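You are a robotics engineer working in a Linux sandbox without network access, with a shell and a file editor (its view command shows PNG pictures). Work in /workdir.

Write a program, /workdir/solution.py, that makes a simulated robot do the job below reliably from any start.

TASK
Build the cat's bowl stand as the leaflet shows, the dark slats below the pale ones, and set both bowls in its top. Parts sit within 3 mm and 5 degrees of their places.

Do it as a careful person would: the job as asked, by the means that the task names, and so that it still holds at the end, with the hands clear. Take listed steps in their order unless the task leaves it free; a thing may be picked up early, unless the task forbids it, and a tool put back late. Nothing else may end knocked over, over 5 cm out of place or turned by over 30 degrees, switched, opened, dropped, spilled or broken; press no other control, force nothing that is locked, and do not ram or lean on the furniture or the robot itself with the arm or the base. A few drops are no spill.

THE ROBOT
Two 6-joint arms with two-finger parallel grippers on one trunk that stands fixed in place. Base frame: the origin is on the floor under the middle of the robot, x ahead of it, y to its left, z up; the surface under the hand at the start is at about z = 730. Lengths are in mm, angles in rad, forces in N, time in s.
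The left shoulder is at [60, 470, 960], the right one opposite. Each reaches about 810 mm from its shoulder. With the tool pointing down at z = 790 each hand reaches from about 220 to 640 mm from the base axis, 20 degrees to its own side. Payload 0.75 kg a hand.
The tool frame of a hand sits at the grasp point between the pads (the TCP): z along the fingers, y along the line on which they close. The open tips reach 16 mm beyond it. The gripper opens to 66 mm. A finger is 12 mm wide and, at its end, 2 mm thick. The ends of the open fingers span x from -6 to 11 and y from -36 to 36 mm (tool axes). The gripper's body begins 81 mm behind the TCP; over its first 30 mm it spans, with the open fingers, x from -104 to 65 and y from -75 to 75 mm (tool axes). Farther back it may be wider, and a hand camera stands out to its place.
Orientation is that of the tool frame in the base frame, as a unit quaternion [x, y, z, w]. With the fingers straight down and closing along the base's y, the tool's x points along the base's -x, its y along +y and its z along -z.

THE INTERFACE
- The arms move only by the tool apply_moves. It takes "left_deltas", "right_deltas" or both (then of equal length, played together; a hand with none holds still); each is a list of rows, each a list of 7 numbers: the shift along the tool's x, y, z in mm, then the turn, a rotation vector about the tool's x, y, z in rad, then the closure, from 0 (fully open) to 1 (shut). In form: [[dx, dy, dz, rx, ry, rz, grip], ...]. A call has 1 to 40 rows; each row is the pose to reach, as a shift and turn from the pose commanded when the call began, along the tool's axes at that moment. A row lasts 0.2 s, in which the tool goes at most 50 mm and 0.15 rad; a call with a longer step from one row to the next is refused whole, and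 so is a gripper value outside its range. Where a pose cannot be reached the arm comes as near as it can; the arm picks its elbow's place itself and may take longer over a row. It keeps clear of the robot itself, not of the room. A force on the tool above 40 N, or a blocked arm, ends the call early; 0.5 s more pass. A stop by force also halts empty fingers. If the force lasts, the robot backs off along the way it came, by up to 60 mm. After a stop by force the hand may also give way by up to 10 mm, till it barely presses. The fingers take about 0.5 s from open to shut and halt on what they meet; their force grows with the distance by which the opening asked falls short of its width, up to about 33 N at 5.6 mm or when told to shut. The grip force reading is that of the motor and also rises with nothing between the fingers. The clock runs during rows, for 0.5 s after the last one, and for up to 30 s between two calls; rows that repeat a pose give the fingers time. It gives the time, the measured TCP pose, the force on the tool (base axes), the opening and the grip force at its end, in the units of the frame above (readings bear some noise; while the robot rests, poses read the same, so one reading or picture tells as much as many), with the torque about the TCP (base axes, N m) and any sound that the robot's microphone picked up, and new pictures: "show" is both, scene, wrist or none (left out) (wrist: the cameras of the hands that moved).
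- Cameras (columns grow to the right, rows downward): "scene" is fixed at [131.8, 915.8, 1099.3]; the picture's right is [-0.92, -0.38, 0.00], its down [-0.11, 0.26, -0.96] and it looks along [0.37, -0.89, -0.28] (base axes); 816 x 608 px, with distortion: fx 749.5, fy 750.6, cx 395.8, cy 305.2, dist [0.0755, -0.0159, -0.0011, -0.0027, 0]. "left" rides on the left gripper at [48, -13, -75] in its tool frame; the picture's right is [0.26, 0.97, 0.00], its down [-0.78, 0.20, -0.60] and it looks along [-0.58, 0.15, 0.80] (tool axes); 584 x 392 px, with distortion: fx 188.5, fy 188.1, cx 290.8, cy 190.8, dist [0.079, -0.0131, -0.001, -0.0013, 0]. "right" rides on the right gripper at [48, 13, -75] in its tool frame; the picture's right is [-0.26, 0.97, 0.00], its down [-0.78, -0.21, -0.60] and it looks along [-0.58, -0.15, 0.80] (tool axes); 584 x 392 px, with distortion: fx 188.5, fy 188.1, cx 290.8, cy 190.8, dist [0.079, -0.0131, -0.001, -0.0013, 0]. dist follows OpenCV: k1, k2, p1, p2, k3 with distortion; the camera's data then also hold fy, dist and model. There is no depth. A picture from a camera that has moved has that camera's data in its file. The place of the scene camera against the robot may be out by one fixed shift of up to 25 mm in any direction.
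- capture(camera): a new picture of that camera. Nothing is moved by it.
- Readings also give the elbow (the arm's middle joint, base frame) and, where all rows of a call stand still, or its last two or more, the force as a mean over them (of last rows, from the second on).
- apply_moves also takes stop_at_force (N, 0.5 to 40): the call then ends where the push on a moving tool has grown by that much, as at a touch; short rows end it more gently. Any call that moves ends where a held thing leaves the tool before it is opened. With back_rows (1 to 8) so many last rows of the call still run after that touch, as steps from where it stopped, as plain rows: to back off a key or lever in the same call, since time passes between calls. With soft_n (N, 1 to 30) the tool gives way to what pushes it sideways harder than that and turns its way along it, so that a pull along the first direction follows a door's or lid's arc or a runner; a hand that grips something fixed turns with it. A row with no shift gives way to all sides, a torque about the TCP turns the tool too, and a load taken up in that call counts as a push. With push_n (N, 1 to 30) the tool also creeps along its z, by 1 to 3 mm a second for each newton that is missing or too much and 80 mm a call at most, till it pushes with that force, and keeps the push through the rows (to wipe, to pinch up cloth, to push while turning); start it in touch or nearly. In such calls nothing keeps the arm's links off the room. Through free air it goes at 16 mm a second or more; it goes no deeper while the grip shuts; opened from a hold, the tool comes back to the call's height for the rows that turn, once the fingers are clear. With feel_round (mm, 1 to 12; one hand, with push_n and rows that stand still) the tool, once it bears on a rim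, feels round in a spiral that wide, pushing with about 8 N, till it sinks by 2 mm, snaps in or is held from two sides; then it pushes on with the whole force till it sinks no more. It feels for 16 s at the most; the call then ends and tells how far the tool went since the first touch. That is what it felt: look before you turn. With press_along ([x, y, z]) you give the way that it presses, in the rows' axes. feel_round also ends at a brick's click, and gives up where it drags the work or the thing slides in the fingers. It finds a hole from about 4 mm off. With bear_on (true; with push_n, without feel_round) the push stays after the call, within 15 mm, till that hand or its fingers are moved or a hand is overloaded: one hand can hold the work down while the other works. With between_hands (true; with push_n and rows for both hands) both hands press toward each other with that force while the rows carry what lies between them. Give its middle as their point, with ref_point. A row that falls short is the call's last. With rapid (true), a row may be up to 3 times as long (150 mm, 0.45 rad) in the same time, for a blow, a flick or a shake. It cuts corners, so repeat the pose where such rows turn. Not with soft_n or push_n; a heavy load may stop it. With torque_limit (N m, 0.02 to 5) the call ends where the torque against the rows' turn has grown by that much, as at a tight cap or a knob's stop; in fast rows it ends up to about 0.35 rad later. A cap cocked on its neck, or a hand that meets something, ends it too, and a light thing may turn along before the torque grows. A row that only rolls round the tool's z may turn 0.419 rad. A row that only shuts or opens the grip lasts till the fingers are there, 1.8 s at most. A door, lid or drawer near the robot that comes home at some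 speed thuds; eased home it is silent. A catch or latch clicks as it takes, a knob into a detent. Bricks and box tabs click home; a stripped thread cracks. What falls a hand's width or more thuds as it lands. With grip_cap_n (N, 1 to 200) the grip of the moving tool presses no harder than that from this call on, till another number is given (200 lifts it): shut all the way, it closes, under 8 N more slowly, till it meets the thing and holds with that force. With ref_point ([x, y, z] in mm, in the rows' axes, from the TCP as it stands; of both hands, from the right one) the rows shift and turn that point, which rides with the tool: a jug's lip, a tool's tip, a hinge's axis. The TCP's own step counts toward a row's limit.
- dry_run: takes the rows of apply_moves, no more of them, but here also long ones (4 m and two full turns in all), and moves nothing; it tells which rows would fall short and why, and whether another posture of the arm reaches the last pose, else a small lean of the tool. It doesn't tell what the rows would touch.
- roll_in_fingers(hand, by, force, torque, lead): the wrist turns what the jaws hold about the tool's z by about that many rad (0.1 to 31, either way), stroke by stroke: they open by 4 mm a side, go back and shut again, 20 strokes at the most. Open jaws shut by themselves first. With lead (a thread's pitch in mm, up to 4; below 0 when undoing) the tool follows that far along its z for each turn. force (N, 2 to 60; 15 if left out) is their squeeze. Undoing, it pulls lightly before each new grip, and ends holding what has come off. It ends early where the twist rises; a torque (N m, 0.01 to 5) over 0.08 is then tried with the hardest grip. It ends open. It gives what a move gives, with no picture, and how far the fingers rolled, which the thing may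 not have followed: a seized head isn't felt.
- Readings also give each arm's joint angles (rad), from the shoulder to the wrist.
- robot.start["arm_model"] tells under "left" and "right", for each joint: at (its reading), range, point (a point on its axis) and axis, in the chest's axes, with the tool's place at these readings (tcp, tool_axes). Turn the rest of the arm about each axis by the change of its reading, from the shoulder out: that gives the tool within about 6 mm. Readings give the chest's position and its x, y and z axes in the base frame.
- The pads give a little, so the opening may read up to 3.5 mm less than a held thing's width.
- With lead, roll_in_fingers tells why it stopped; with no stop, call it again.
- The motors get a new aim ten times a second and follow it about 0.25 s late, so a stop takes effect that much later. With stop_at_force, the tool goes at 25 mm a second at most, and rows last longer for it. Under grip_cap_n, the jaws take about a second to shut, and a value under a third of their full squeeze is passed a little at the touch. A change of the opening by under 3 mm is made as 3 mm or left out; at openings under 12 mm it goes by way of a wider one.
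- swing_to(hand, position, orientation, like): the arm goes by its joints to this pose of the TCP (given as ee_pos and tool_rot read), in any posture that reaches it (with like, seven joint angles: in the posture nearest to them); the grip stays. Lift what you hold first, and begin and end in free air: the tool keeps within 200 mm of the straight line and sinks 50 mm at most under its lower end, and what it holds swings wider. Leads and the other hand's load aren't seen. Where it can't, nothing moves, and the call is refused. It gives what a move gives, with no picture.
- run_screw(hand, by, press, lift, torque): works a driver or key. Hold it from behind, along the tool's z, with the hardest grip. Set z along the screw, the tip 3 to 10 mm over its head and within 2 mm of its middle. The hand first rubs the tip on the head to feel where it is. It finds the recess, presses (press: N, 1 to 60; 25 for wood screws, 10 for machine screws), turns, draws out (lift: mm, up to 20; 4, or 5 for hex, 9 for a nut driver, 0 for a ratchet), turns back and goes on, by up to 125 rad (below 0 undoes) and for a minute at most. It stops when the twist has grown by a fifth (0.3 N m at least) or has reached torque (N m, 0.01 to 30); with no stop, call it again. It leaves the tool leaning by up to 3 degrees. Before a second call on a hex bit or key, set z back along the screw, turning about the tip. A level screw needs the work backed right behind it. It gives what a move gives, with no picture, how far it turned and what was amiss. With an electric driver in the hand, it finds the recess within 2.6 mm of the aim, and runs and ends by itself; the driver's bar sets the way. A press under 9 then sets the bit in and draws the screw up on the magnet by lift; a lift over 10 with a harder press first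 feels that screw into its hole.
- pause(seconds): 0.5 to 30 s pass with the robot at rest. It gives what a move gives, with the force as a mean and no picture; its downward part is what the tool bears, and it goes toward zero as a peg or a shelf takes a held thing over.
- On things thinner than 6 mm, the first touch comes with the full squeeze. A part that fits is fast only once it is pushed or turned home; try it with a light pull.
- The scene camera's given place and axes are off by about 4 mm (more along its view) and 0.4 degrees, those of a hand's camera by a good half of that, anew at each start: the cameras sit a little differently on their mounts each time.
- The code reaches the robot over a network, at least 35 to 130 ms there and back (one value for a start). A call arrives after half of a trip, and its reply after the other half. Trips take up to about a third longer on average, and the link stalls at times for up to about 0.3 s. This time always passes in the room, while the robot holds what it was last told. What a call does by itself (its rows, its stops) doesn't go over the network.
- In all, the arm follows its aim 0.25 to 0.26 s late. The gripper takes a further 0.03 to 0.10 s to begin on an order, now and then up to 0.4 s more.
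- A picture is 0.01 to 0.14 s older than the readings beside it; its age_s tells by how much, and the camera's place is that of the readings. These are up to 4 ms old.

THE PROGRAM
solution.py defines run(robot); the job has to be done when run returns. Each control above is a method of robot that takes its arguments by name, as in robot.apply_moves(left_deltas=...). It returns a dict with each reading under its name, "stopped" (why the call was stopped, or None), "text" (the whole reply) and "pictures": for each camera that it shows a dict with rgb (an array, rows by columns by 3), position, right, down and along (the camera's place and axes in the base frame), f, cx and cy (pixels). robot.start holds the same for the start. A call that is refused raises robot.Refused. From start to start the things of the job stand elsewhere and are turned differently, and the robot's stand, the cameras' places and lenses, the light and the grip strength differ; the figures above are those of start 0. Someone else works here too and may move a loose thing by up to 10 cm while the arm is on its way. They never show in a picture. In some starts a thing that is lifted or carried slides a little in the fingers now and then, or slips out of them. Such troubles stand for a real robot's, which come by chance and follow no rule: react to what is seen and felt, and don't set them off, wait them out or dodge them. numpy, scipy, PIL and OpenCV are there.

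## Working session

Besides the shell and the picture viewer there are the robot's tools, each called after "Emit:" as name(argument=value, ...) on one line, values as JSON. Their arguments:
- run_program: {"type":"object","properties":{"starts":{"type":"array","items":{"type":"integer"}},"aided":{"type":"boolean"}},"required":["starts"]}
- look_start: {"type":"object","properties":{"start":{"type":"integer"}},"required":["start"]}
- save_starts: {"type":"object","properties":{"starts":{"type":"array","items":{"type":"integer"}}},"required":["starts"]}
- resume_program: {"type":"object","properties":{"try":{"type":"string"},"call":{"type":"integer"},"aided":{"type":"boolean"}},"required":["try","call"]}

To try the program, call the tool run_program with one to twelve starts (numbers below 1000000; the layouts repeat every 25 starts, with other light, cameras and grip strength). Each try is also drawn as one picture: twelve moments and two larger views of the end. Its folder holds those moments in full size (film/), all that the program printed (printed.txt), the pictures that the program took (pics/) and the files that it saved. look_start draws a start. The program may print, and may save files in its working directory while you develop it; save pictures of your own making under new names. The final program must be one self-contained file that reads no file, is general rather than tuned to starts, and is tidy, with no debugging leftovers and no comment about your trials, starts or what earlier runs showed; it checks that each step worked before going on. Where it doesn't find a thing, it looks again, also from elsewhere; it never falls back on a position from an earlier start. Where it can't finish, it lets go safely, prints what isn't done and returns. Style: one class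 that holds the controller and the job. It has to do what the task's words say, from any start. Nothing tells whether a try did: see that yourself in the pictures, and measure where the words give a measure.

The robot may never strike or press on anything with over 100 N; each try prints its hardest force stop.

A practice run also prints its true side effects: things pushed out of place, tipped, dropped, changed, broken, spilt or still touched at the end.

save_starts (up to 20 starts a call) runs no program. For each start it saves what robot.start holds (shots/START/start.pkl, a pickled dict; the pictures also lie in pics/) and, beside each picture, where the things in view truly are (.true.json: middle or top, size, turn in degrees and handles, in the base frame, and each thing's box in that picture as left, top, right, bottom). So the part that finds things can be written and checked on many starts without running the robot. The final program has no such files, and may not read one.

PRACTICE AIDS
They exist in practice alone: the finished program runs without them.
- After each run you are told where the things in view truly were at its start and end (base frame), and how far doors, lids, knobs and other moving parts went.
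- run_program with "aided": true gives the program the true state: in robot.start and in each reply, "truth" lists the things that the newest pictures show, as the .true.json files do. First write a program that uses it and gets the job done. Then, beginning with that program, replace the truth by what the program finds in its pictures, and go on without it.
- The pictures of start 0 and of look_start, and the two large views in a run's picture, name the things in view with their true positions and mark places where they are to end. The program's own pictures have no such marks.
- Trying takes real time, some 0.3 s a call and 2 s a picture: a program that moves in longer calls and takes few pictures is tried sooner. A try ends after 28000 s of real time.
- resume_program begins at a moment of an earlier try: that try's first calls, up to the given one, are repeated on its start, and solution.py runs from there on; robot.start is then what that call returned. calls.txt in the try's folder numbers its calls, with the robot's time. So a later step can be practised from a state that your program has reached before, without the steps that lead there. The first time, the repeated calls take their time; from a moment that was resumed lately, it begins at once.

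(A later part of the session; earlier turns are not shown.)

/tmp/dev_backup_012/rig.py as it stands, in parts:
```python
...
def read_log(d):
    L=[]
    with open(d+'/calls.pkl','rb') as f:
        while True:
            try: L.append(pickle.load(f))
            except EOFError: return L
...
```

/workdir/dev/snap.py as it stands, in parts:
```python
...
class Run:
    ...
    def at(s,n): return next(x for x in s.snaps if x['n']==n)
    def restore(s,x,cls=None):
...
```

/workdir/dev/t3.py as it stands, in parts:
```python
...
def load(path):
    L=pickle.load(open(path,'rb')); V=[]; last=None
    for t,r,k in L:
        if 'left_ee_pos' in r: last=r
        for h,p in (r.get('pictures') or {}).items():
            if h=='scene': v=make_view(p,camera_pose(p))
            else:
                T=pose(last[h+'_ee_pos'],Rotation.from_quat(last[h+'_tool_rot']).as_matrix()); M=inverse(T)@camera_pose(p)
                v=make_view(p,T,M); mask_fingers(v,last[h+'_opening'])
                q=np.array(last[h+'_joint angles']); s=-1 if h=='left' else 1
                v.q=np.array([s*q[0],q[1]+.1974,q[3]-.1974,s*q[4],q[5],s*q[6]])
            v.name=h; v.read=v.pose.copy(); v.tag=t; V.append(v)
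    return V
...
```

```bash
cd /workdir/dev; cat t9.py rig.py tr.py sm.py; python - <<'E'
from snap import *
r=Run('013_start26')
x=r.at(125)
b,views,part=r.restore(x)
for t in views[0].truth: print(t)
print(len(r.snaps))
E
```

```text
import sys,time; sys.path.insert(0,'/workdir/dev')
from dbg import *
from rig import *
def replay(d,main='survey',cls=StandBuilder,stop=None):
    b=cls(Replay(d,stop))
    try: getattr(b,main)()
    except End as e: print('end',e)
    return b
if __name__=='__main__':
    b=replay('runs/007_start14')
    sheet([draw(v,[b.plinth],1,(0,0,584,290)) for v in b.views[9:]],3)
"""Development wrapper: logs calls and replies (pictures as PNG bytes), and replays them."""
import pickle, copy, cv2, numpy as np
def pack(r):
    r=dict(r)
    if r.get('pictures'):
        r['pictures']={k:{**p,'rgb':cv2.imencode('.png',np.asarray(p['rgb']),[cv2.IMWRITE_PNG_COMPRESSION,1])[1].tobytes()} for k,p in r['pictures'].items()}
    return r
def unpack(r):
    r=dict(r)
    if r.get('pictures'):
        r['pictures']={k:{**p,'rgb':cv2.imdecode(np.frombuffer(p['rgb'],np.uint8),1)} for k,p in r['pictures'].items()}
    return r
class Logged:
    def __init__(s,robot):
        s._r=robot; s.start=robot.start; s.Refused=robot.Refused; s._f=open('calls.pkl','wb'); s.n=0; s.last=robot.start
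        pickle.dump(('start',{},pack(robot.start)),s._f)
    def __getattr__(s,name):
        def call(**k):
            try: r=getattr(s._r,name)(**k)
            except s.Refused as e:
                pickle.dump((name,k,str(e)),s._f); s._f.flush(); raise
            s.n+=1; s.last=r
            pickle.dump((name,k,pack(r)),s._f); s._f.flush(); return r
        return call
def read_log(d):
    L=[]
    with open(d+'/calls.pkl','rb') as f:
        while True:
            try: L.append(pickle.load(f))
            except EOFError: return L
class End(BaseException): pass
class Replay:
    class Refused(Exception): pass
    def __init__(s,d,stop=None):
        s.L=read_log(d); s.start=unpack(s.L[0][2]); s.n=0; s.stop=stop; s.last=s.start
    def __getattr__(s,name):
        def call(**k):
            if s.n+1>=len(s.L) or s.n==s.stop: raise End()
            s.n+=1; nm,kk,r=s.L[s.n]
            if nm!=name or (name=='capture' and kk!=k): raise End(f'diverged at {s.n}: {nm} vs {name}')
            if isinstance(r,str): raise s.Refused(r)
            s.last=r
            return unpack(r)
        return call
"""tr.py RUN_startS from to key: truth of things whose name has key, per capture"""
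import sys
from rig import *
L=read_log('/workdir/runs/'+sys.argv[1]); last=None
for i in range(int(sys.argv[2]),min(int(sys.argv[3]),len(L))):
    nm,k,r=L[i]
    if isinstance(r,str): print(i,nm,r); continue
    if nm=='capture':
        t=[(t['centre'],t['yaw'],t.get('tilt')) for t in r.get('truth',[]) if sys.argv[4] in t['name']]
        print(i,k['camera'][0],' '.join('(%d %d %d y%d t%s)'%(*c,y,ti) for c,y,ti in t))
    elif len(sys.argv)>5:
        h=sys.argv[5]; print(i,'   mv',len(k.get(h+'_deltas',[])),r[h+'_ee_pos'],'open',r[h+'_opening'],'gf',r[h+'_grip_force'],'F',r[h+'_wrist_force'],'t',r['time'],r['stopped'] or '',[x for x in r['text'].split('\n') if 'sound' in x or 'reach' in x or 'heard' in x])
"""sm.py RUN: short summary of every try of a run"""
import sys,glob,re
for d in sorted(glob.glob('/workdir/runs/%s*'%sys.argv[1])):
    L=open(d+'/trace.txt').read().split('\n'); print('==',d.split('/')[-1],L[-2][:150]); cur=None; tries=0; out=[]
    for l in L:
        w=l.split()
        if len(w)<2: continue
        if w[1] in('PUT','PICK'):
            if cur and tries>2: out.append('%s tries=%d'%(cur,tries))
            cur=' '.join(w[:5]).split('[')[0]+(w[-1] if w[1]=='PUT' else ''); tries=0
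        if w[1]=='low' and 'PUT' in (cur or ''): tries+=1; tries+=tries==1
        if w[1] in('TROUBLE','FORGET','SETDOWN','GROOVES','travel','Traceback') or w[1]=='FOUND' and not l.endswith('MISSING []') or w[1]=='FOUND' and len(w)>5 or 'Error' in l: out.append(l[:150])
        if 'ERR' in l and '-e' in sys.argv: out.append('%s %s %s %s'%(w[0],cur,w[1],l[l.index('ERR'):]))
        m=re.search(r' F(\d+)',l)
        if m and int(m.group(1))>14: out.append('%s %s F%s'%(w[0],cur,m.group(1)))
    print('\n'.join('   '+o for o in out))
{'name': 'grooved leg', 'centre': [620.0, 202.0, 797.0], 'size': [28.0, 28.0, 94.0], 'yaw': 180.0, 'tilt': 0, 'foot_top_z': [750.0, 844.0]}
{'name': 'grooved leg', 'centre': [366.0, -79.0, 789.0], 'size': [28.0, 28.0, 94.0], 'yaw': 100.0, 'tilt': 0, 'foot_top_z': [742.0, 836.0]}
{'name': 'grooved leg', 'centre': [620.0, -78.0, 797.0], 'size': [28.0, 28.0, 94.0], 'yaw': -180.0, 'tilt': 180, 'foot_top_z': [750.0, 844.0]}
{'name': 'grooved leg', 'centre': [356.0, -22.0, 797.0], 'size': [28.0, 28.0, 94.0], 'yaw': 49.0, 'tilt': 1, 'foot_top_z': [750.0, 845.0]}
{'name': 'dark side slat', 'centre': [515.0, -138.0, 758.0], 'size': [261.0, 8.0, 32.0], 'yaw': 0.0, 'tilt': 0, 'foot_top_z': [742.0, 774.0]}
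{'name': 'dark side slat', 'centre': [515.0, -206.0, 758.0], 'size': [261.0, 8.0, 32.0], 'yaw': 0.0, 'tilt': 0, 'foot_top_z': [742.0, 774.0]}
{'name': 'pale side slat', 'centre': [515.0, -172.0, 758.0], 'size': [261.0, 8.0, 32.0], 'yaw': 0.0, 'tilt': 0, 'foot_top_z': [742.0, 774.0]}
{'name': 'pale side slat', 'centre': [515.0, -240.0, 758.0], 'size': [261.0, 8.0, 32.0], 'yaw': 0.0, 'tilt': 0, 'foot_top_z': [742.0, 774.0]}
{'name': 'end panel', 'centre': [435.0, 480.0, 774.0], 'size': [101.0, 8.0, 63.0], 'yaw': 0.0, 'tilt': 0, 'foot_top_z': [742.0, 805.0]}
{'name': 'end panel', 'centre': [575.0, 480.0, 774.0], 'size': [101.0, 8.0, 63.0], 'yaw': 0.0, 'tilt': 0, 'foot_top_z': [742.0, 805.0]}
{'name': 'stand top', 'centre': [520.0, 360.0, 768.0], 'size': [320.0, 160.0, 16.0], 'yaw': 0.0, 'tilt': 0, 'foot_top_z': [760.0, 776.0]}
{'name': 'cat bowl', 'centre': [407.0, -382.0, 763.0], 'size': [117.0, 114.0, 43.0], 'yaw': -74.0, 'tilt': 0, 'foot_top_z': [742.0, 785.0]}
{'name': 'cat bowl', 'centre': [609.0, -319.0, 763.0], 'size': [117.0, 114.0, 43.0], 'yaw': 89.0, 'tilt': 0, 'foot_top_z': [742.0, 785.0]}
{'name': 'stand plinth', 'centre': [560.0, 62.0, 753.0], 'size': [320.0, 160.0, 23.0], 'yaw': -90.0, 'tilt': 0, 'foot_top_z': [742.0, 765.0]}
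{'name': 'bowl stand job board', 'centre': [595.0, 62.0, 745.0], 'size': [900.0, 540.0, 30.0], 'yaw': -90.0, 'tilt': 0, 'foot_top_z': [730.0, 760.0]}
{'name': 'bowl stand leaflet', 'centre': [766.0, 62.0, 875.0], 'size': [420.0, 193.0, 265.0], 'yaw': -90.0, 'tilt': 0, 'foot_top_z': [742.0, 1007.0]}
23
```

```bash
cd /workdir/dev; sed -n 1,80p ../runs/013_start26/trace.txt | cut -c1-200
```

```text
#41 FOUND 15 MISSING []
#42 PICK leg [348.   1. 756.] left [ 0.  0. 19.] h-128/l14 cost 8.1 open 41 for rack
#45   look ls 0.77 n=[167 104] [-0.5 0.4 0.2|0.7 1.0 -0.3]
#47   low [-0.2 0.2 -0.7|-0.1 0.0 -0.2] F0 
#48   down [-1.0 1.9 -1.4|0.4 0.3 -0.1] F2 
#49   shut 27.0
#51   watch l 0.61 n=[115] [-1.0 0.4 0.4|-0.4 0.3 -0.9]
#51 PUT rack [425. 115. 772.] h88/l15
#55   watch ls 0.69 n=[118  59] [0.1 0.0 0.1|-0.4 -0.4 0.1] goal [0.8 -0.6 24.3|0.6 0.5 0.5] bias 1.1
#56   low [-0.3 0.3 0.6|-0.1 -0.2 -0.1] F2 h 6.4..6.7
#57   down [-0.2 -0.1 2.5|0.0 -0.2 -0.1] F7 h 0.5..0.6
#63   look ls 0.85 n=[137  65] [-0.2 0.1 0.3|0.5 0.1 0.0] goal [-0.2 0.1 0.3|0.5 0.1 0.0]
#63 PICK leg [424. 115. 772.] right [ 0.  0. 19.] h90/l45 cost 2.7 open 41 for far right leg
#67   look rs 0.82 n=[146  65] [-0.2 0.0 0.0|-0.5 0.4 -0.1]
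#69   low [1.5 2.9 4.7|0.6 -0.2 -0.1] F0 
#70   down [-0.9 -0.2 0.4|0.1 -0.0 0.2] F2 
#71   shut 27.0
#73   watch r 0.62 n=[94] [-0.4 -0.3 -0.3|1.5 0.5 0.7]
#73 PUT far right leg [636. -97. 797.] h179/l-44
#77   watch rs 0.72 n=[72  0] [0.6 0.4 0.8|-0.7 2.9 -0.6] goal [1.0 0.0 37.7|-1.0 -2.8 0.1]
#78   low [-0.3 -0.4 -0.0|-0.2 -0.2 -0.2] F1 h 20.9..21.1
#79   watch r 0.71 n=[72] [0.1 -0.1 -0.5|-0.2 -0.0 0.2] goal [-0.3 -0.3 21.5|-0.0 -0.1 -0.4]
#80   down [0.1 0.3 -0.5|-0.0 -0.0 0.1] F1 h 6.5..6.6
#82   watch rs 0.74 n=[69  0] [-0.3 -0.2 0.3|0.3 0.1 -0.2] goal [0.4 0.7 6.1|0.0 -0.2 0.4]
#83   down [0.0 0.6 1.8|0.2 -0.4 -0.2] F4 h -0.3..0.1
#89   look rs 0.74 n=[66  0] [0.3 0.1 0.1|0.2 -0.4 0.1] goal [0.4 0.2 0.1|0.2 -0.4 0.1]
#89 PICK leg [483. -61. 774.] left [0. 0. 0.] h28/l1 cost 2.4 open 41 for far left leg
#94   look ls 0.70 n=[140  50] [0.3 -0.6 -0.1|-1.0 -0.4 -0.6]
#96   low [0.7 -0.5 1.0|-0.4 -0.1 0.0] F0 
#97   down [0.6 -0.8 1.0|-0.2 0.2 0.1] F1 
#98   shut 27.0
#100   watch l 0.77 n=[93] [-0.3 0.3 1.1|0.4 -2.1 -0.7]
#100 PUT far left leg [635. 183. 797.] h-90/l57
#103   watch ls 0.55 n=[121  17] [0.0 0.0 0.3|0.1 1.6 -0.3] goal [1.6 0.5 39.1|1.7 -0.5 0.2]
#104   low [-0.2 -0.8 0.4|0.1 0.2 -0.0] F1 h 21.2..21.4
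#105   watch l 0.73 n=[92] [0.0 -0.1 -0.1|-0.1 -1.2 0.1] goal [-0.3 -1.0 21.1|-1.2 -0.1 -0.1]
#106   down [0.2 -0.1 -0.2|-0.2 0.0 0.0] F2 h 6.7..6.9
#108   watch ls 0.58 n=[102   8] [0.1 -0.0 -0.2|-0.0 0.6 -0.1] goal [0.4 -0.7 6.6|0.4 0.3 0.1]
#109   down [0.4 -0.6 2.8|0.1 0.3 -0.1] F5 h 0.7..0.9
#115   look ls 0.80 n=[87 39] [-0.2 0.5 0.7|0.6 0.2 -0.3] goal [-0.3 0.6 0.7|0.6 0.2 -0.3]
#115 PICK leg [374. -41. 789.] right [ 0.  0. 19.] h139/l7 cost 0.0 open 41 for near right leg
#119   look rs 0.87 n=[ 76 105] [-0.1 -0.1 0.1|0.3 0.1 -0.1]
#121   low [0.3 -1.0 -1.0|0.0 0.2 -0.0] F1 
#122   down [-0.6 -0.3 -0.4|-0.1 0.3 0.1] F1 
#123   shut 27.0
#125   watch r 0.33 n=[43] [-1.7 0.1 0.9|-0.7 -1.5 -0.3] ERR[-0.7  0.2 29.8]
#125 PUT near right leg [515. -97. 797.] h89/l6
#128   watch rs 0.30 n=[43  0] [0.8 0.1 -0.0|-0.1 2.0 0.3] goal [-0.4 2.1 43.4|-1.4 0.1 -0.2] ERR[-0.5  2.1 28.7]
#129   low [-1.0 10.7 19.1|2.0 -1.5 0.7] F17 h 39.2..41.0
#132   watch rs 0.27 n=[44  0] [2.2 0.4 0.1|0.7 1.7 0.1] goal [-0.3 10.5 39.6|0.3 -2.4 0.2] ERR[-0.3  5.4 25.9]
#133   low [-0.8 10.5 17.3|1.7 -1.4 0.7] F19 h 37.4..39.0
#136   watch rs 0.24 n=[51  0] [0.2 -0.0 -0.1|-1.4 0.5 -0.0] goal [-0.5 11.5 38.1|1.1 0.0 0.8] ERR[-0.5  5.4 24.4]
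#137   low [-2.4 10.3 15.6|1.6 -1.2 0.3] F19 h 35.8..37.2
#140   watch rs 0.24 n=[50  0] [0.9 0.3 -0.2|0.6 1.6 0.1] goal [0.7 8.0 37.1|-0.4 -2.0 -0.2] ERR[-0.3  5.  22.5]
#141   low [0.0 7.4 13.9|1.2 -1.3 0.4] F21 h 34.2..35.5
#142 TROUBLE the near right leg does not go in
#143   shut 14.8
#143 SETDOWN leg
#144 travel right [372. -40. 848.] MISS [-3.3 -8.8 -13.1|-2.4 1.4 0.0]
#145   down [-25.4 9.1 -5.5|-0.9 1.3 1.0] F10 
#156 travel right [336. -13. 864.] MISS [-0.2 -3.3 -9.7|-1.6 0.2 0.3]
#160   GUESS merit was -237.8 [-17.7 -25.7 -31.8|-26.5 90.3 -54.0]
#160   look llrrs 0.87 n=[136  76 158  60  81] [-18.5 -23.8 -32.9|-24.9 91.4 -53.0] ?leg[381 -98] 0.05/372
#160 PICK leg [355. -65. 756.] right [ 0.  0. 19.] h160/l-44 cost 1.7 open 41 for near right leg
#161 TROUBLE the right hand was stopped: out of reach
#161 PICK leg [355. -65. 756.] right [ 0.  0. 19.] h160/l-44 cost 1.7 open 41 for near right leg
#164 TROUBLE the right hand was stopped: out of reach
#164 PICK leg [355. -65. 756.] right [ 0.  0. 19.] h160/l-44 cost 1.7 open 41 for near right leg
#167 TROUBLE the right hand was stopped: out of reach
#167 PICK leg [355. -65. 756.] right [ 0.  0. 19.] h160/l-44 cost 1.7 open 41 for near right leg
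#170 TROUBLE the right hand was stopped: out of reach
#170 PICK leg [355. -65. 756.] right [ 0.  0. 19.] h160/l-44 cost 1.7 open 41 for near right leg
#173 TROUBLE the right hand was stopped: out of reach
#173 PICK leg [355. -65. 756.] right [ 0.  0. 19.] h160/l-44 cost 1.7 open 41 for near right leg
#176 TROUBLE the right hand was stopped: out of reach
real 466 s cpu 43 undone ['near right leg', 'near left leg', 'far dark slat', 'near dark slat', 'far pale slat', 'near pale slat', 'right end panel', 'left end panel', 'top', 'right bowl', 'left bowl'
```

```bash
cd /workdir/dev; python - <<'E'
from rig import *
L=read_log('/workdir/runs/013_start26')
for i in list(range(156,170)):
    nm,k,r=L[i]
    if nm=='capture': print(i,nm,k); continue
    print(i,nm,len(k.get('right_deltas',[])), r['right_ee_pos'], r['right_joint angles'], r['left_ee_pos'])
    if i in (161,162,163,164): print('   ',r['text'][:600].replace('\n',' | '))
E
python tr.py 013_start26 119 130 leg right
```

```text
156 apply_moves 22 [317.3, -3.6, 841.5] [1.285, 1.035, 0.0, 0.764, -0.616, 1.691, 1.981] [314.4, 420.4, 995.6]
157 capture {'camera': 'right'}
158 apply_moves 21 [292.5, -94.9, 938.5] [1.086, 0.079, 0.0, 1.986, -0.278, 0.604, 0.618] [314.0, 420.5, 995.4]
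159 capture {'camera': 'right'}
160 capture {'camera': 'scene'}
161 apply_moves 35 [307.1, -50.8, 827.7] [1.302, 0.705, 0.0, 1.466, -0.75, 1.204, -1.126] [313.7, 420.6, 995.5]
    time: 332.8 | left_ee_pos: [313.7, 420.6, 995.5] | left_tool_rot: [0.028, 1.0, 0.004, 0.004] | left_wrist_force: [1.5, -0.2, -0.5] | left_moment: [0.06, 0.03, -0.04] | left_opening: 66.1 | left_grip_force: 0.0 | left_joint angles: [0.199, -0.311, 0.0, 2.112, -0.01, 1.335, 0.145] | left_elbow: [26.0, 477.0, 1264.0] | right_ee_pos: [307.1, -50.8, 827.7] | right_tool_rot: [0.925, -0.164, 0.333, 0.078] | right_wrist_force: [-0.1, 0.4, 1.0] | right_moment: [-0.08, 0.02, -0.06] | right_opening: 65.7 | right_grip_force: 0.0 | right_joint angles: [1.302, 0.705, 0.0, 1.466, -0.75, 1.204, -1.126] | right_elbow: [123.9, -239.1, 1150.1]
162 apply_moves 4 [307.0, -52.5, 842.9] [1.302, 0.675, 0.0, 1.464, -0.745, 1.232, -1.161] [313.7, 420.6, 995.5]
    time: 334.3 | left_ee_pos: [313.7, 420.6, 995.5] | left_tool_rot: [0.028, 1.0, 0.004, 0.004] | left_wrist_force: [1.1, -0.2, -0.1] | left_moment: [-0.01, 0.04, 0.01] | left_opening: 66.1 | left_grip_force: 0.0 | left_joint angles: [0.199, -0.311, 0.0, 2.112, -0.01, 1.335, 0.145] | left_elbow: [26.0, 477.0, 1264.0] | right_ee_pos: [307.0, -52.5, 842.9] | right_tool_rot: [0.926, -0.157, 0.334, 0.083] | right_wrist_force: [0.4, 0.6, -2.6] | right_moment: [0.07, -0.02, 0.06] | right_opening: 65.7 | right_grip_force: 0.0 | right_joint angles: [1.302, 0.675, 0.0, 1.464, -0.745, 1.232, -1.161] | right_elbow: [122.0, -244.0, 1157.1]
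163 swing_to 0 [307.2, -52.8, 843.7] [1.302, 0.675, 0.0, 1.464, -0.745, 1.236, -1.162] [313.6, 420.7, 995.5]
    time: 335.2 | left_ee_pos: [313.6, 420.7, 995.5] | left_tool_rot: [0.028, 1.0, 0.004, 0.004] | left_wrist_force: [0.7, -0.7, -0.9] | left_moment: [0.03, 0.05, -0.03] | left_opening: 66.1 | left_grip_force: 0.1 | left_joint angles: [0.199, -0.311, 0.0, 2.112, -0.01, 1.333, 0.145] | left_elbow: [26.0, 477.0, 1264.0] | right_ee_pos: [307.2, -52.8, 843.7] | right_tool_rot: [0.926, -0.158, 0.333, 0.084] | right_wrist_force: [0.8, 4.0, -2.2] | right_moment: [-0.01, 0.02, -0.08] | right_opening: 65.7 | right_grip_force: 0.1 | right_joint angles: [1.302, 0.675, 0.0, 1.464, -0.745, 1.236, -1.162] | right_elbow: [122.0, -244.0, 1157.1
164 apply_moves 7 [307.4, -51.5, 827.9] [1.302, 0.707, 0.0, 1.464, -0.752, 1.21, -1.126] [313.6, 420.7, 995.5]
    time: 336.8 | left_ee_pos: [313.6, 420.7, 995.5] | left_tool_rot: [0.028, 1.0, 0.004, 0.004] | left_wrist_force: [0.9, 0.0, 0.1] | left_moment: [0.0, 0.01, -0.01] | left_opening: 66.1 | left_grip_force: 0.2 | left_joint angles: [0.199, -0.311, 0.0, 2.112, -0.01, 1.333, 0.145] | left_elbow: [26.0, 477.0, 1264.0] | right_ee_pos: [307.4, -51.5, 827.9] | right_tool_rot: [0.925, -0.164, 0.334, 0.081] | right_wrist_force: [-0.1, 0.9, 1.5] | right_moment: [-0.11, 0.01, -0.09] | right_opening: 65.7 | right_grip_force: 0.0 | right_joint angles: [1.302, 0.707, 0.0, 1.464, -0.752, 1.21, -1.126] | right_elbow: [123.9, -239.0, 1149.9] | ri
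165 apply_moves 4 [307.7, -51.8, 844.2] [1.304, 0.677, 0.0, 1.457, -0.747, 1.241, -1.164] [313.6, 420.7, 995.5]
166 swing_to 0 [307.5, -53.4, 843.9] [1.302, 0.675, 0.0, 1.463, -0.745, 1.239, -1.164] [313.6, 420.7, 995.6]
167 apply_moves 7 [307.9, -51.5, 827.9] [1.302, 0.705, 0.0, 1.464, -0.754, 1.208, -1.124] [313.6, 420.7, 995.6]
168 apply_moves 4 [308.1, -52.0, 844.1] [1.302, 0.677, 0.0, 1.459, -0.749, 1.237, -1.162] [313.5, 420.7, 995.6]
169 swing_to 0 [308.0, -52.3, 844.3] [1.302, 0.675, 0.0, 1.459, -0.749, 1.237, -1.162] [313.5, 420.8, 995.6]
119 s (620 202 797 y180 t0) (366 -79 789 y100 t0) (620 -78 797 y-180 t180) (359 -22 789 y49 t0)
120    mv 1 [354.3, -18.3, 870.3] open 41.0 gf 0.0 F [-2.7, -4.0, 0.5] t 252.2  []
121    mv 6 [355.7, -20.3, 846.4] open 41.0 gf 0.0 F [-0.6, 0.5, 1.3] t 254.0  []
122    mv 7 [355.3, -19.6, 821.0] open 41.0 gf 0.1 F [0.4, 0.1, 1.4] t 256.0  []
123    mv 1 [355.2, -19.6, 820.8] open 27.0 gf 33.1 F [-1.7, -0.7, 4.5] t 257.1  []
124    mv 5 [352.9, -19.6, 859.6] open 14.8 gf 32.9 F [1.1, 0.9, -3.2] t 258.7  []
125 r (620 202 797 y180 t0) (366 -79 789 y100 t0) (620 -78 797 y-180 t180) (356 -22 797 y49 t1)
126    mv 22 [499.5, -73.8, 873.0] open 14.8 gf 33.2 F [2.5, 3.8, 10.3] t 264.2  []
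127 r (620 202 797 y180 t0) (366 -79 789 y100 t0) (620 -78 797 y-180 t180) (500 -78 811 y0 t5)
128 s (620 202 797 y180 t0) (366 -79 789 y100 t0) (620 -78 797 y-180 t180) (500 -78 811 y0 t5)
129    mv 6 [499.5, -66.4, 870.5] open 14.8 gf 32.9 F [0.0, 3.1, 16.6] t 266.8  []
```

```bash
cd /workdir/dev; python - <<'E'
from rig import *
import glob
for d in sorted(glob.glob('/workdir/runs/01[23]_*')):
    L=read_log(d)
    for i,(nm,k,r) in enumerate(L):
        if isinstance(r,str): print(d[-11:],i,nm,'REFUSED',r[:200]); continue
        t=r.get('text','')
        if 'reach' in t and i>0: print(d[-11:],i,nm,[x for x in t.split('\n') if 'reach' in x], r['right_joint angles'], r['left_joint angles'])
print(L[0][2]['arm_model']['right']['range'])
E
```

```text
012_start26 746 apply_moves ["right hand out of reach, approached as far as the arm can: row 30 (row 30: the arm would meet the robot's body; short by 8.0 mm and 0.14 rad)"] [0.222, -0.112, 0.0, 2.717, 0.866, 0.581, 2.552] [0.188, -0.319, 0.0, 2.112, -0.01, 1.337, 0.131]
012_start26 747 apply_moves ["right hand out of reach, approached as far as the arm can: row 1 (row 1: the arm would meet the robot's body; short by 3.0 mm and 0.07 rad)"] [0.222, -0.112, 0.0, 2.717, 0.866, 0.581, 2.552] [0.188, -0.319, 0.0, 2.112, -0.01, 1.337, 0.131]
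012_start26 752 apply_moves ["right hand out of reach, approached as far as the arm can: row 21 (row 21: the arm would meet the robot's body; short by 3.0 mm and 0.07 rad)"] [0.213, -0.159, 0.0, 2.7, 0.71, 0.653, 2.587] [0.188, -0.321, 0.0, 2.112, -0.009, 1.337, 0.131]
012_start26 753 apply_moves ["right hand out of reach, approached as far as the arm can: row 1 (row 1: the arm would meet the robot's body; short by 9.0 mm and 0.122 rad)"] [0.211, -0.161, 0.0, 2.702, 0.719, 0.651, 2.588] [0.188, -0.321, 0.0, 2.112, -0.009, 1.337, 0.131]
012_start26 754 apply_moves ["right hand out of reach, approached as far as the arm can: row 1 (row 1: the arm would meet the robot's body; short by 4.0 mm and 0.07 rad)"] [0.211, -0.162, 0.0, 2.702, 0.721, 0.651, 2.588] [0.188, -0.321, 0.0, 2.112, -0.009, 1.337, 0.131]
012_start26 755 apply_moves ["right hand out of reach, approached as far as the arm can: row 1 (row 1: the arm would meet the robot's body; short by 6.0 mm and 0.0 rad)"] [0.211, -0.162, 0.0, 2.702, 0.721, 0.651, 2.588] [0.188, -0.321, 0.0, 2.112, -0.009, 1.337, 0.131]
012_start26 760 apply_moves ['right hand out of reach, approached as far as the arm can: row 11 (row 11: joint 6 at its end (1 is at the shoulder); short by 4.0 mm and 0.07 rad)'] [0.567, -0.726, 0.0, 1.944, 0.29, 1.74, -3.06] [0.188, -0.321, 0.0, 2.112, -0.009, 1.337, 0.131]
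012_start26 776 apply_moves ['right hand out of reach, approached as far as the arm can: row 6 (row 6: joint 6 at its end (1 is at the shoulder); short by 7.0 mm and 0.0 rad)'] [0.03, -0.188, 0.0, 2.726, 2.04, 0.438, 3.061] [0.188, -0.323, 0.0, 2.112, -0.009, 1.337, 0.131]
012_start26 779 apply_moves ['right hand out of reach, approached as far as the arm can: row 1 (row 1: joint 6 at its end (1 is at the shoulder); short by 12.0 mm and 0.017 rad)'] [-0.054, -0.291, 0.0, 2.822, 2.018, 0.457, 3.051] [0.188, -0.323, 0.0, 2.112, -0.009, 1.337, 0.131]
012_start26 780 apply_moves ['right hand out of reach, approached as far as the arm can: row 14 (row 14: joint 6 at its end (1 is at the shoulder); short by 22.0 mm and 0.017 rad)'] [0.192, -0.024, 0.0, 2.524, 2.1, 0.403, 3.046] [0.188, -0.323, 0.0, 2.112, -0.009, 1.337, 0.131]
012_start26 781 apply_moves ['right hand out of reach, approached as far as the arm can: row 3 (row 3: joint 6 at its end (1 is at the shoulder); short by 12.0 mm and 0.0 rad)'] [0.133, -0.415, 0.0, 2.908, 2.004, 0.447, 3.068] [0.188, -0.323, 0.0, 2.112, -0.009, 1.337, 0.131]
012_start26 784 apply_moves ['right hand out of reach, approached as far as the arm can: row 1 (row 1: joint 6 at its end (1 is at the shoulder); short by 22.0 mm and 0.052 rad)'] [0.061, -0.471, 0.0, 2.964, 2.002, 0.456, 3.056] [0.188, -0.323, 0.0, 2.112, -0.009, 1.337, 0.131]
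012_start26 787 apply_moves ["right hand out of reach, approached as far as the arm can: row 2 (row 2: the arm would meet the robot's body; short by 39.0 mm and 0.035 rad)"] [-0.051, -0.517, 0.0, 3.028, 1.922, 0.527, 3.074] [0.188, -0.323, 0.0, 2.112, -0.009, 1.337, 0.131]
012_start26 791 apply_moves ["right hand out of reach, approached as far as the arm can: row 3 (row 3: the arm would meet the robot's body; short by 47.0 mm and 0.017 rad)"] [0.162, -0.417, 0.0, 3.054, 2.217, 0.567, 2.812] [0.188, -0.323, 0.0, 2.112, -0.009, 1.337, 0.131]
012_start26 794 apply_moves ["right hand out of reach, approached as far as the arm can: row 1 (row 1: the arm would meet the robot's body; short by 35.0 mm and 0.105 rad)"] [0.162, -0.417, 0.0, 3.054, 2.215, 0.567, 2.812] [0.188, -0.323, 0.0, 2.112, -0.009, 1.337, 0.131]
012_start26 795 apply_moves ['right hand out of reach, approached as far as the arm can: row 10 (row 10: joint 6 at its end (1 is at the shoulder); short by 4.0 mm and 0.0 rad)'] [0.281, -0.469, 0.0, 2.911, 2.059, 0.443, 3.06] [0.188, -0.323, 0.0, 2.112, -0.009, 1.337, 0.129]
012_start26 796 apply_moves ['right hand out of reach, approached as far as the arm can: row 1 (row 1: joint 6 at its end (1 is at the shoulder); short by 35.0 mm and 0.017 rad)'] [0.278, -0.511, 0.0, 2.936, 2.049, 0.447, 3.07] [0.188, -0.323, 0.0, 2.112, -0.009, 1.337, 0.129]
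012_start26 799 apply_moves ['right hand out of reach, approached as far as the arm can: row 1 (row 1: joint 6 at its end (1 is at the shoulder); short by 13.0 mm and 0.035 rad)'] [0.178, -0.536, 0.0, 2.957, 2.032, 0.454, 3.074] [0.188, -0.323, 0.0, 2.112, -0.009, 1.337, 0.129]
012_start26 801 apply_moves ["right hand out of reach, approached as far as the arm can: row 2 (row 2: the arm would meet the robot's body; short by 44.0 mm and 0.017 rad)"] [0.148, -0.522, 0.0, 3.082, 2.19, 0.574, 2.848] [0.188, -0.323, 0.0, 2.112, -0.009, 1.337, 0.129]
012_start26 804 apply_moves ["right hand out of reach, approached as far as the arm can: row 1 (row 1: the arm would meet the robot's body; short by 29.0 mm and 0.105 rad)"] [0.145, -0.529, 0.0, 3.086, 2.196, 0.571, 2.854] [0.188, -0.323, 0.0, 2.112, -0.009, 1.337, 0.129]
012_start26 806 apply_moves ["right hand out of reach, approached as far as the arm can: row 1 (row 1: the arm would meet the robot's body; short by 9.0 mm and 0.0 rad)"] [0.211, -0.515, 0.0, 3.081, 2.213, 0.578, 2.836] [0.188, -0.323, 0.0, 2.112, -0.009, 1.337, 0.129]
013_start26 161 apply_moves ["right hand out of reach, approached as far as the arm can: row 33 (row 33: the arm would meet the robot's body; short by 17.0 mm and 0.0 rad)"] [1.302, 0.705, 0.0, 1.466, -0.75, 1.204, -1.126] [0.199, -0.311, 0.0, 2.112, -0.01, 1.335, 0.145]
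013_start26 164 apply_moves ["right hand out of reach, approached as far as the arm can: row 5 (row 5: the arm would meet the robot's body; short by 17.0 mm and 0.0 rad)"] [1.302, 0.707, 0.0, 1.464, -0.752, 1.21, -1.126] [0.199, -0.311, 0.0, 2.112, -0.01, 1.333, 0.145]
013_start26 167 apply_moves ["right hand out of reach, approached as far as the arm can: row 5 (row 5: the arm would meet the robot's body; short by 17.0 mm and 0.0 rad)"] [1.302, 0.705, 0.0, 1.464, -0.754, 1.208, -1.124] [0.199, -0.311, 0.0, 2.112, -0.01, 1.333, 0.145]
013_start26 170 apply_moves ["right hand out of reach, approached as far as the arm can: row 5 (row 5: the arm would meet the robot's body; short by 17.0 mm and 0.0 rad)"] [1.299, 0.705, 0.0, 1.464, -0.749, 1.206, -1.127] [0.199, -0.311, 0.0, 2.114, -0.01, 1.333, 0.145]
013_start26 173 apply_moves ["right hand out of reach, approached as far as the arm can: row 5 (row 5: the arm would meet the robot's body; short by 17.0 mm and 0.0 rad)"] [1.304, 0.703, 0.0, 1.47, -0.756, 1.201, -1.121] [0.199, -0.312, 0.0, 2.114, -0.01, 1.333, 0.145]
013_start26 176 apply_moves ["right hand out of reach, approached as far as the arm can: row 5 (row 5: the arm would meet the robot's body; short by 17.0 mm and 0.0 rad)"] [1.299, 0.702, 0.0, 1.471, -0.752, 1.203, -1.126] [0.199, -0.312, 0.0, 2.114, -0.01, 1.333, 0.145]
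[[-3.05433, 3.05433], [-1.81514, 1.22173], [0.0, 0.0], [0.03491, 3.10669], [-3.05433, 3.05433], [-1.8326, 2.19911], [-3.05433, 3.05433]]
```

```bash
cd /workdir/dev; awk -F'[# ]' '$2>=270 && $2<=320' ../runs/013_start28/trace.txt | cut -c1-170; python tr.py 013_start28 280 312 dark | cut -c1-100; cat ovs.py
```

```text
#271   low [-0.6 -0.6 0.2|0.1 -0.2 0.1] F1 
#272   down [-0.3 0.8 0.5|0.1 -0.1 0.1] F2 
#273   shut 6.9
#275   watch r 0.73 n=[45] [-1.3 0.3 -2.7|1.1 -2.4 -0.6] ERR[-1.1  0.4  2.5]
#275 PUT near pale slat [511.  63. 813.] h89/l17
#280   watch rls 0.67 n=[ 44 147  44] [1.3 -0.7 1.9|-0.3 2.5 0.5] goal [0.5 -0.7 55.3|-2.5 0.4 -0.2]
#281   low [-1.6 0.4 -3.1|-0.0 0.5 -0.1] F0 h 34.7..35.0
#283   watch rl 0.63 n=[ 43 135] [-1.9 2.6 -1.9|-6.5 -1.7 1.2] goal [-4.2 1.9 37.2|1.7 6.8 0.9] ERR[-3.3  0.9  2.6]
#284   down [1.2 2.8 7.3|0.6 -0.3 0.0] F7 h 30.8..33.6
#287   watch rls 0.71 n=[ 36 140  46] [1.1 -2.9 0.4|6.4 0.6 -1.1] goal [3.9 1.9 32.0|0.0 -6.7 -1.0]
#291   watch rls 0.77 n=[ 43 151  51] [-0.1 0.0 -0.2|-0.1 0.1 0.0] goal [4.8 2.0 56.0|-0.2 -6.8 -1.0]
#292   low [-0.4 0.5 -0.6|0.1 -0.2 -0.0] F1 h 37.3..37.6
#294   watch rl 0.48 n=[ 43 139] [0.8 -0.5 1.7|-0.3 0.9 0.5] goal [-0.1 0.5 35.8|-0.8 0.2 -0.3]
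#295   down [-0.6 1.1 2.3|0.2 0.1 0.1] F2 h 26.2..27.1
#298   watch rls 0.74 n=[ 34 129  49] [-1.4 1.1 -1.8|-2.3 -1.8 -0.0] goal [-1.8 1.7 28.6|1.9 2.2 1.0]
#302   watch rls 0.82 n=[ 43 150  49] [0.4 -0.4 -1.9|2.8 0.4 -0.4] goal [0.4 0.4 63.5|1.8 -0.7 0.0]
#303   low [-0.7 -1.0 0.2|-0.1 0.1 0.1] F2 h 38.0..38.3
#305   watch rl 0.47 n=[ 37 137] [0.6 -0.2 1.5|-0.5 0.5 0.2] goal [0.4 -0.6 35.4|-0.5 0.6 0.1]
#306   down [-0.2 1.6 2.3|0.2 0.2 -0.0] F2 h 26.2..27.2
#309   watch rls 0.46 n=[ 36 127  45] [-1.8 2.3 -1.5|-2.8 -2.1 -0.7] goal [-1.4 2.3 28.6|2.3 2.5 1.5] ERR[-2.5  1.2  1. ]
#313   watch rls 0.84 n=[ 43 152  45] [0.8 -2.2 -1.3|3.3 0.9 0.6] goal [2.3 2.7 63.1|1.6 -0.5 -0.3]
#314   low [0.2 0.5 0.8|-0.1 0.0 -0.2] F2 h 38.2..38.9
#316   watch rl 0.43 n=[ 43 138] [0.1 -0.0 1.0|-0.6 0.3 0.1] goal [-0.8 0.9 37.0|-0.5 0.6 -0.1]
#317   down [0.3 -0.7 -0.6|-0.1 0.1 -0.1] F1 h 22.9..23.5
#320   watch rls 0.78 n=[ 29 126  46] [0.1 0.1 0.4|-0.1 -0.6 -0.1] goal [-0.9 -0.6 22.8|0.5 0.3 0.1]
280 s (621 62 781 y90 t0) (500 62 781 y90 t0)
282 r (621 62 781 y90 t0) (500 62 781 y90 t0)
283 l (621 62 781 y90 t0) (500 62 781 y90 t0)
285 r (621 62 781 y90 t0) (501 62 781 y90 t0)
286 l (621 62 781 y90 t0) (501 62 781 y90 t1)
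287 s (621 62 781 y90 t0) (501 62 781 y90 t1)
289 r (621 62 781 y90 t0) (501 62 781 y90 t0)
290 l (621 62 781 y90 t0) (501 62 781 y90 t0)
291 s (621 62 781 y90 t0) (501 62 781 y90 t0)
293 r (621 62 781 y90 t0) (501 62 781 y90 t0)
294 l (621 62 781 y90 t0) (501 62 781 y90 t0)
296 r (621 62 781 y90 t0) (501 62 781 y90 t0)
297 l (621 62 781 y90 t0) (501 62 781 y90 t0)
298 s (621 62 781 y90 t0) (501 62 781 y90 t0)
300 r (621 62 781 y90 t0) (501 62 781 y90 t0)
301 l (621 62 781 y90 t0) (501 62 781 y90 t0)
302 s (621 62 781 y90 t0) (501 62 781 y90 t0)
304 r (621 62 781 y90 t0) (501 62 781 y90 t0)
305 l (621 62 781 y90 t0) (501 62 781 y90 t0)
307 r (621 62 781 y90 t0) (501 62 781 y90 t0)
308 l (621 62 781 y90 t0) (501 62 781 y90 t0)
309 s (621 62 781 y90 t0) (501 62 781 y90 t0)
311 r (621 62 781 y90 t0) (500 62 781 y90 t0)
import sys,cv2,numpy as np
"""ovs.py RUN cols scale name[:x0,y0,x1,y1] ..."""
run,cols,sc=sys.argv[1],int(sys.argv[2]),float(sys.argv[3]); ims=[]
import glob
run=glob.glob('/workdir/runs/'+run+'*')[0]
for n in sys.argv[4:]:
    n,*c=n.split(':'); im=cv2.imread(f'{run}/ov/{n}.jpg')
    if c: x0,y0,x1,y1=map(int,c[0].split(',')); im=im[y0:y1,x0:x1]
    im=cv2.resize(im,None,fx=sc,fy=sc,interpolation=cv2.INTER_AREA); cv2.putText(im,n,(4,16),0,.55,(0,255,255),2); ims.append(im)
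h=max(i.shape[0] for i in ims); w=max(i.shape[1] for i in ims)
M=np.zeros((h*((len(ims)+cols-1)//cols),w*cols,3),np.uint8)
for k,i in enumerate(ims): M[k//cols*h:k//cols*h+i.shape[0],k%cols*w:k%cols*w+i.shape[1]]=i
cv2.imwrite('/workdir/v/a.png',M)
```

```bash
cd /workdir/dev; python ovs.py 013_start28 2 0.8 282r 283l 293r 294l
```

```text
(no output)
```

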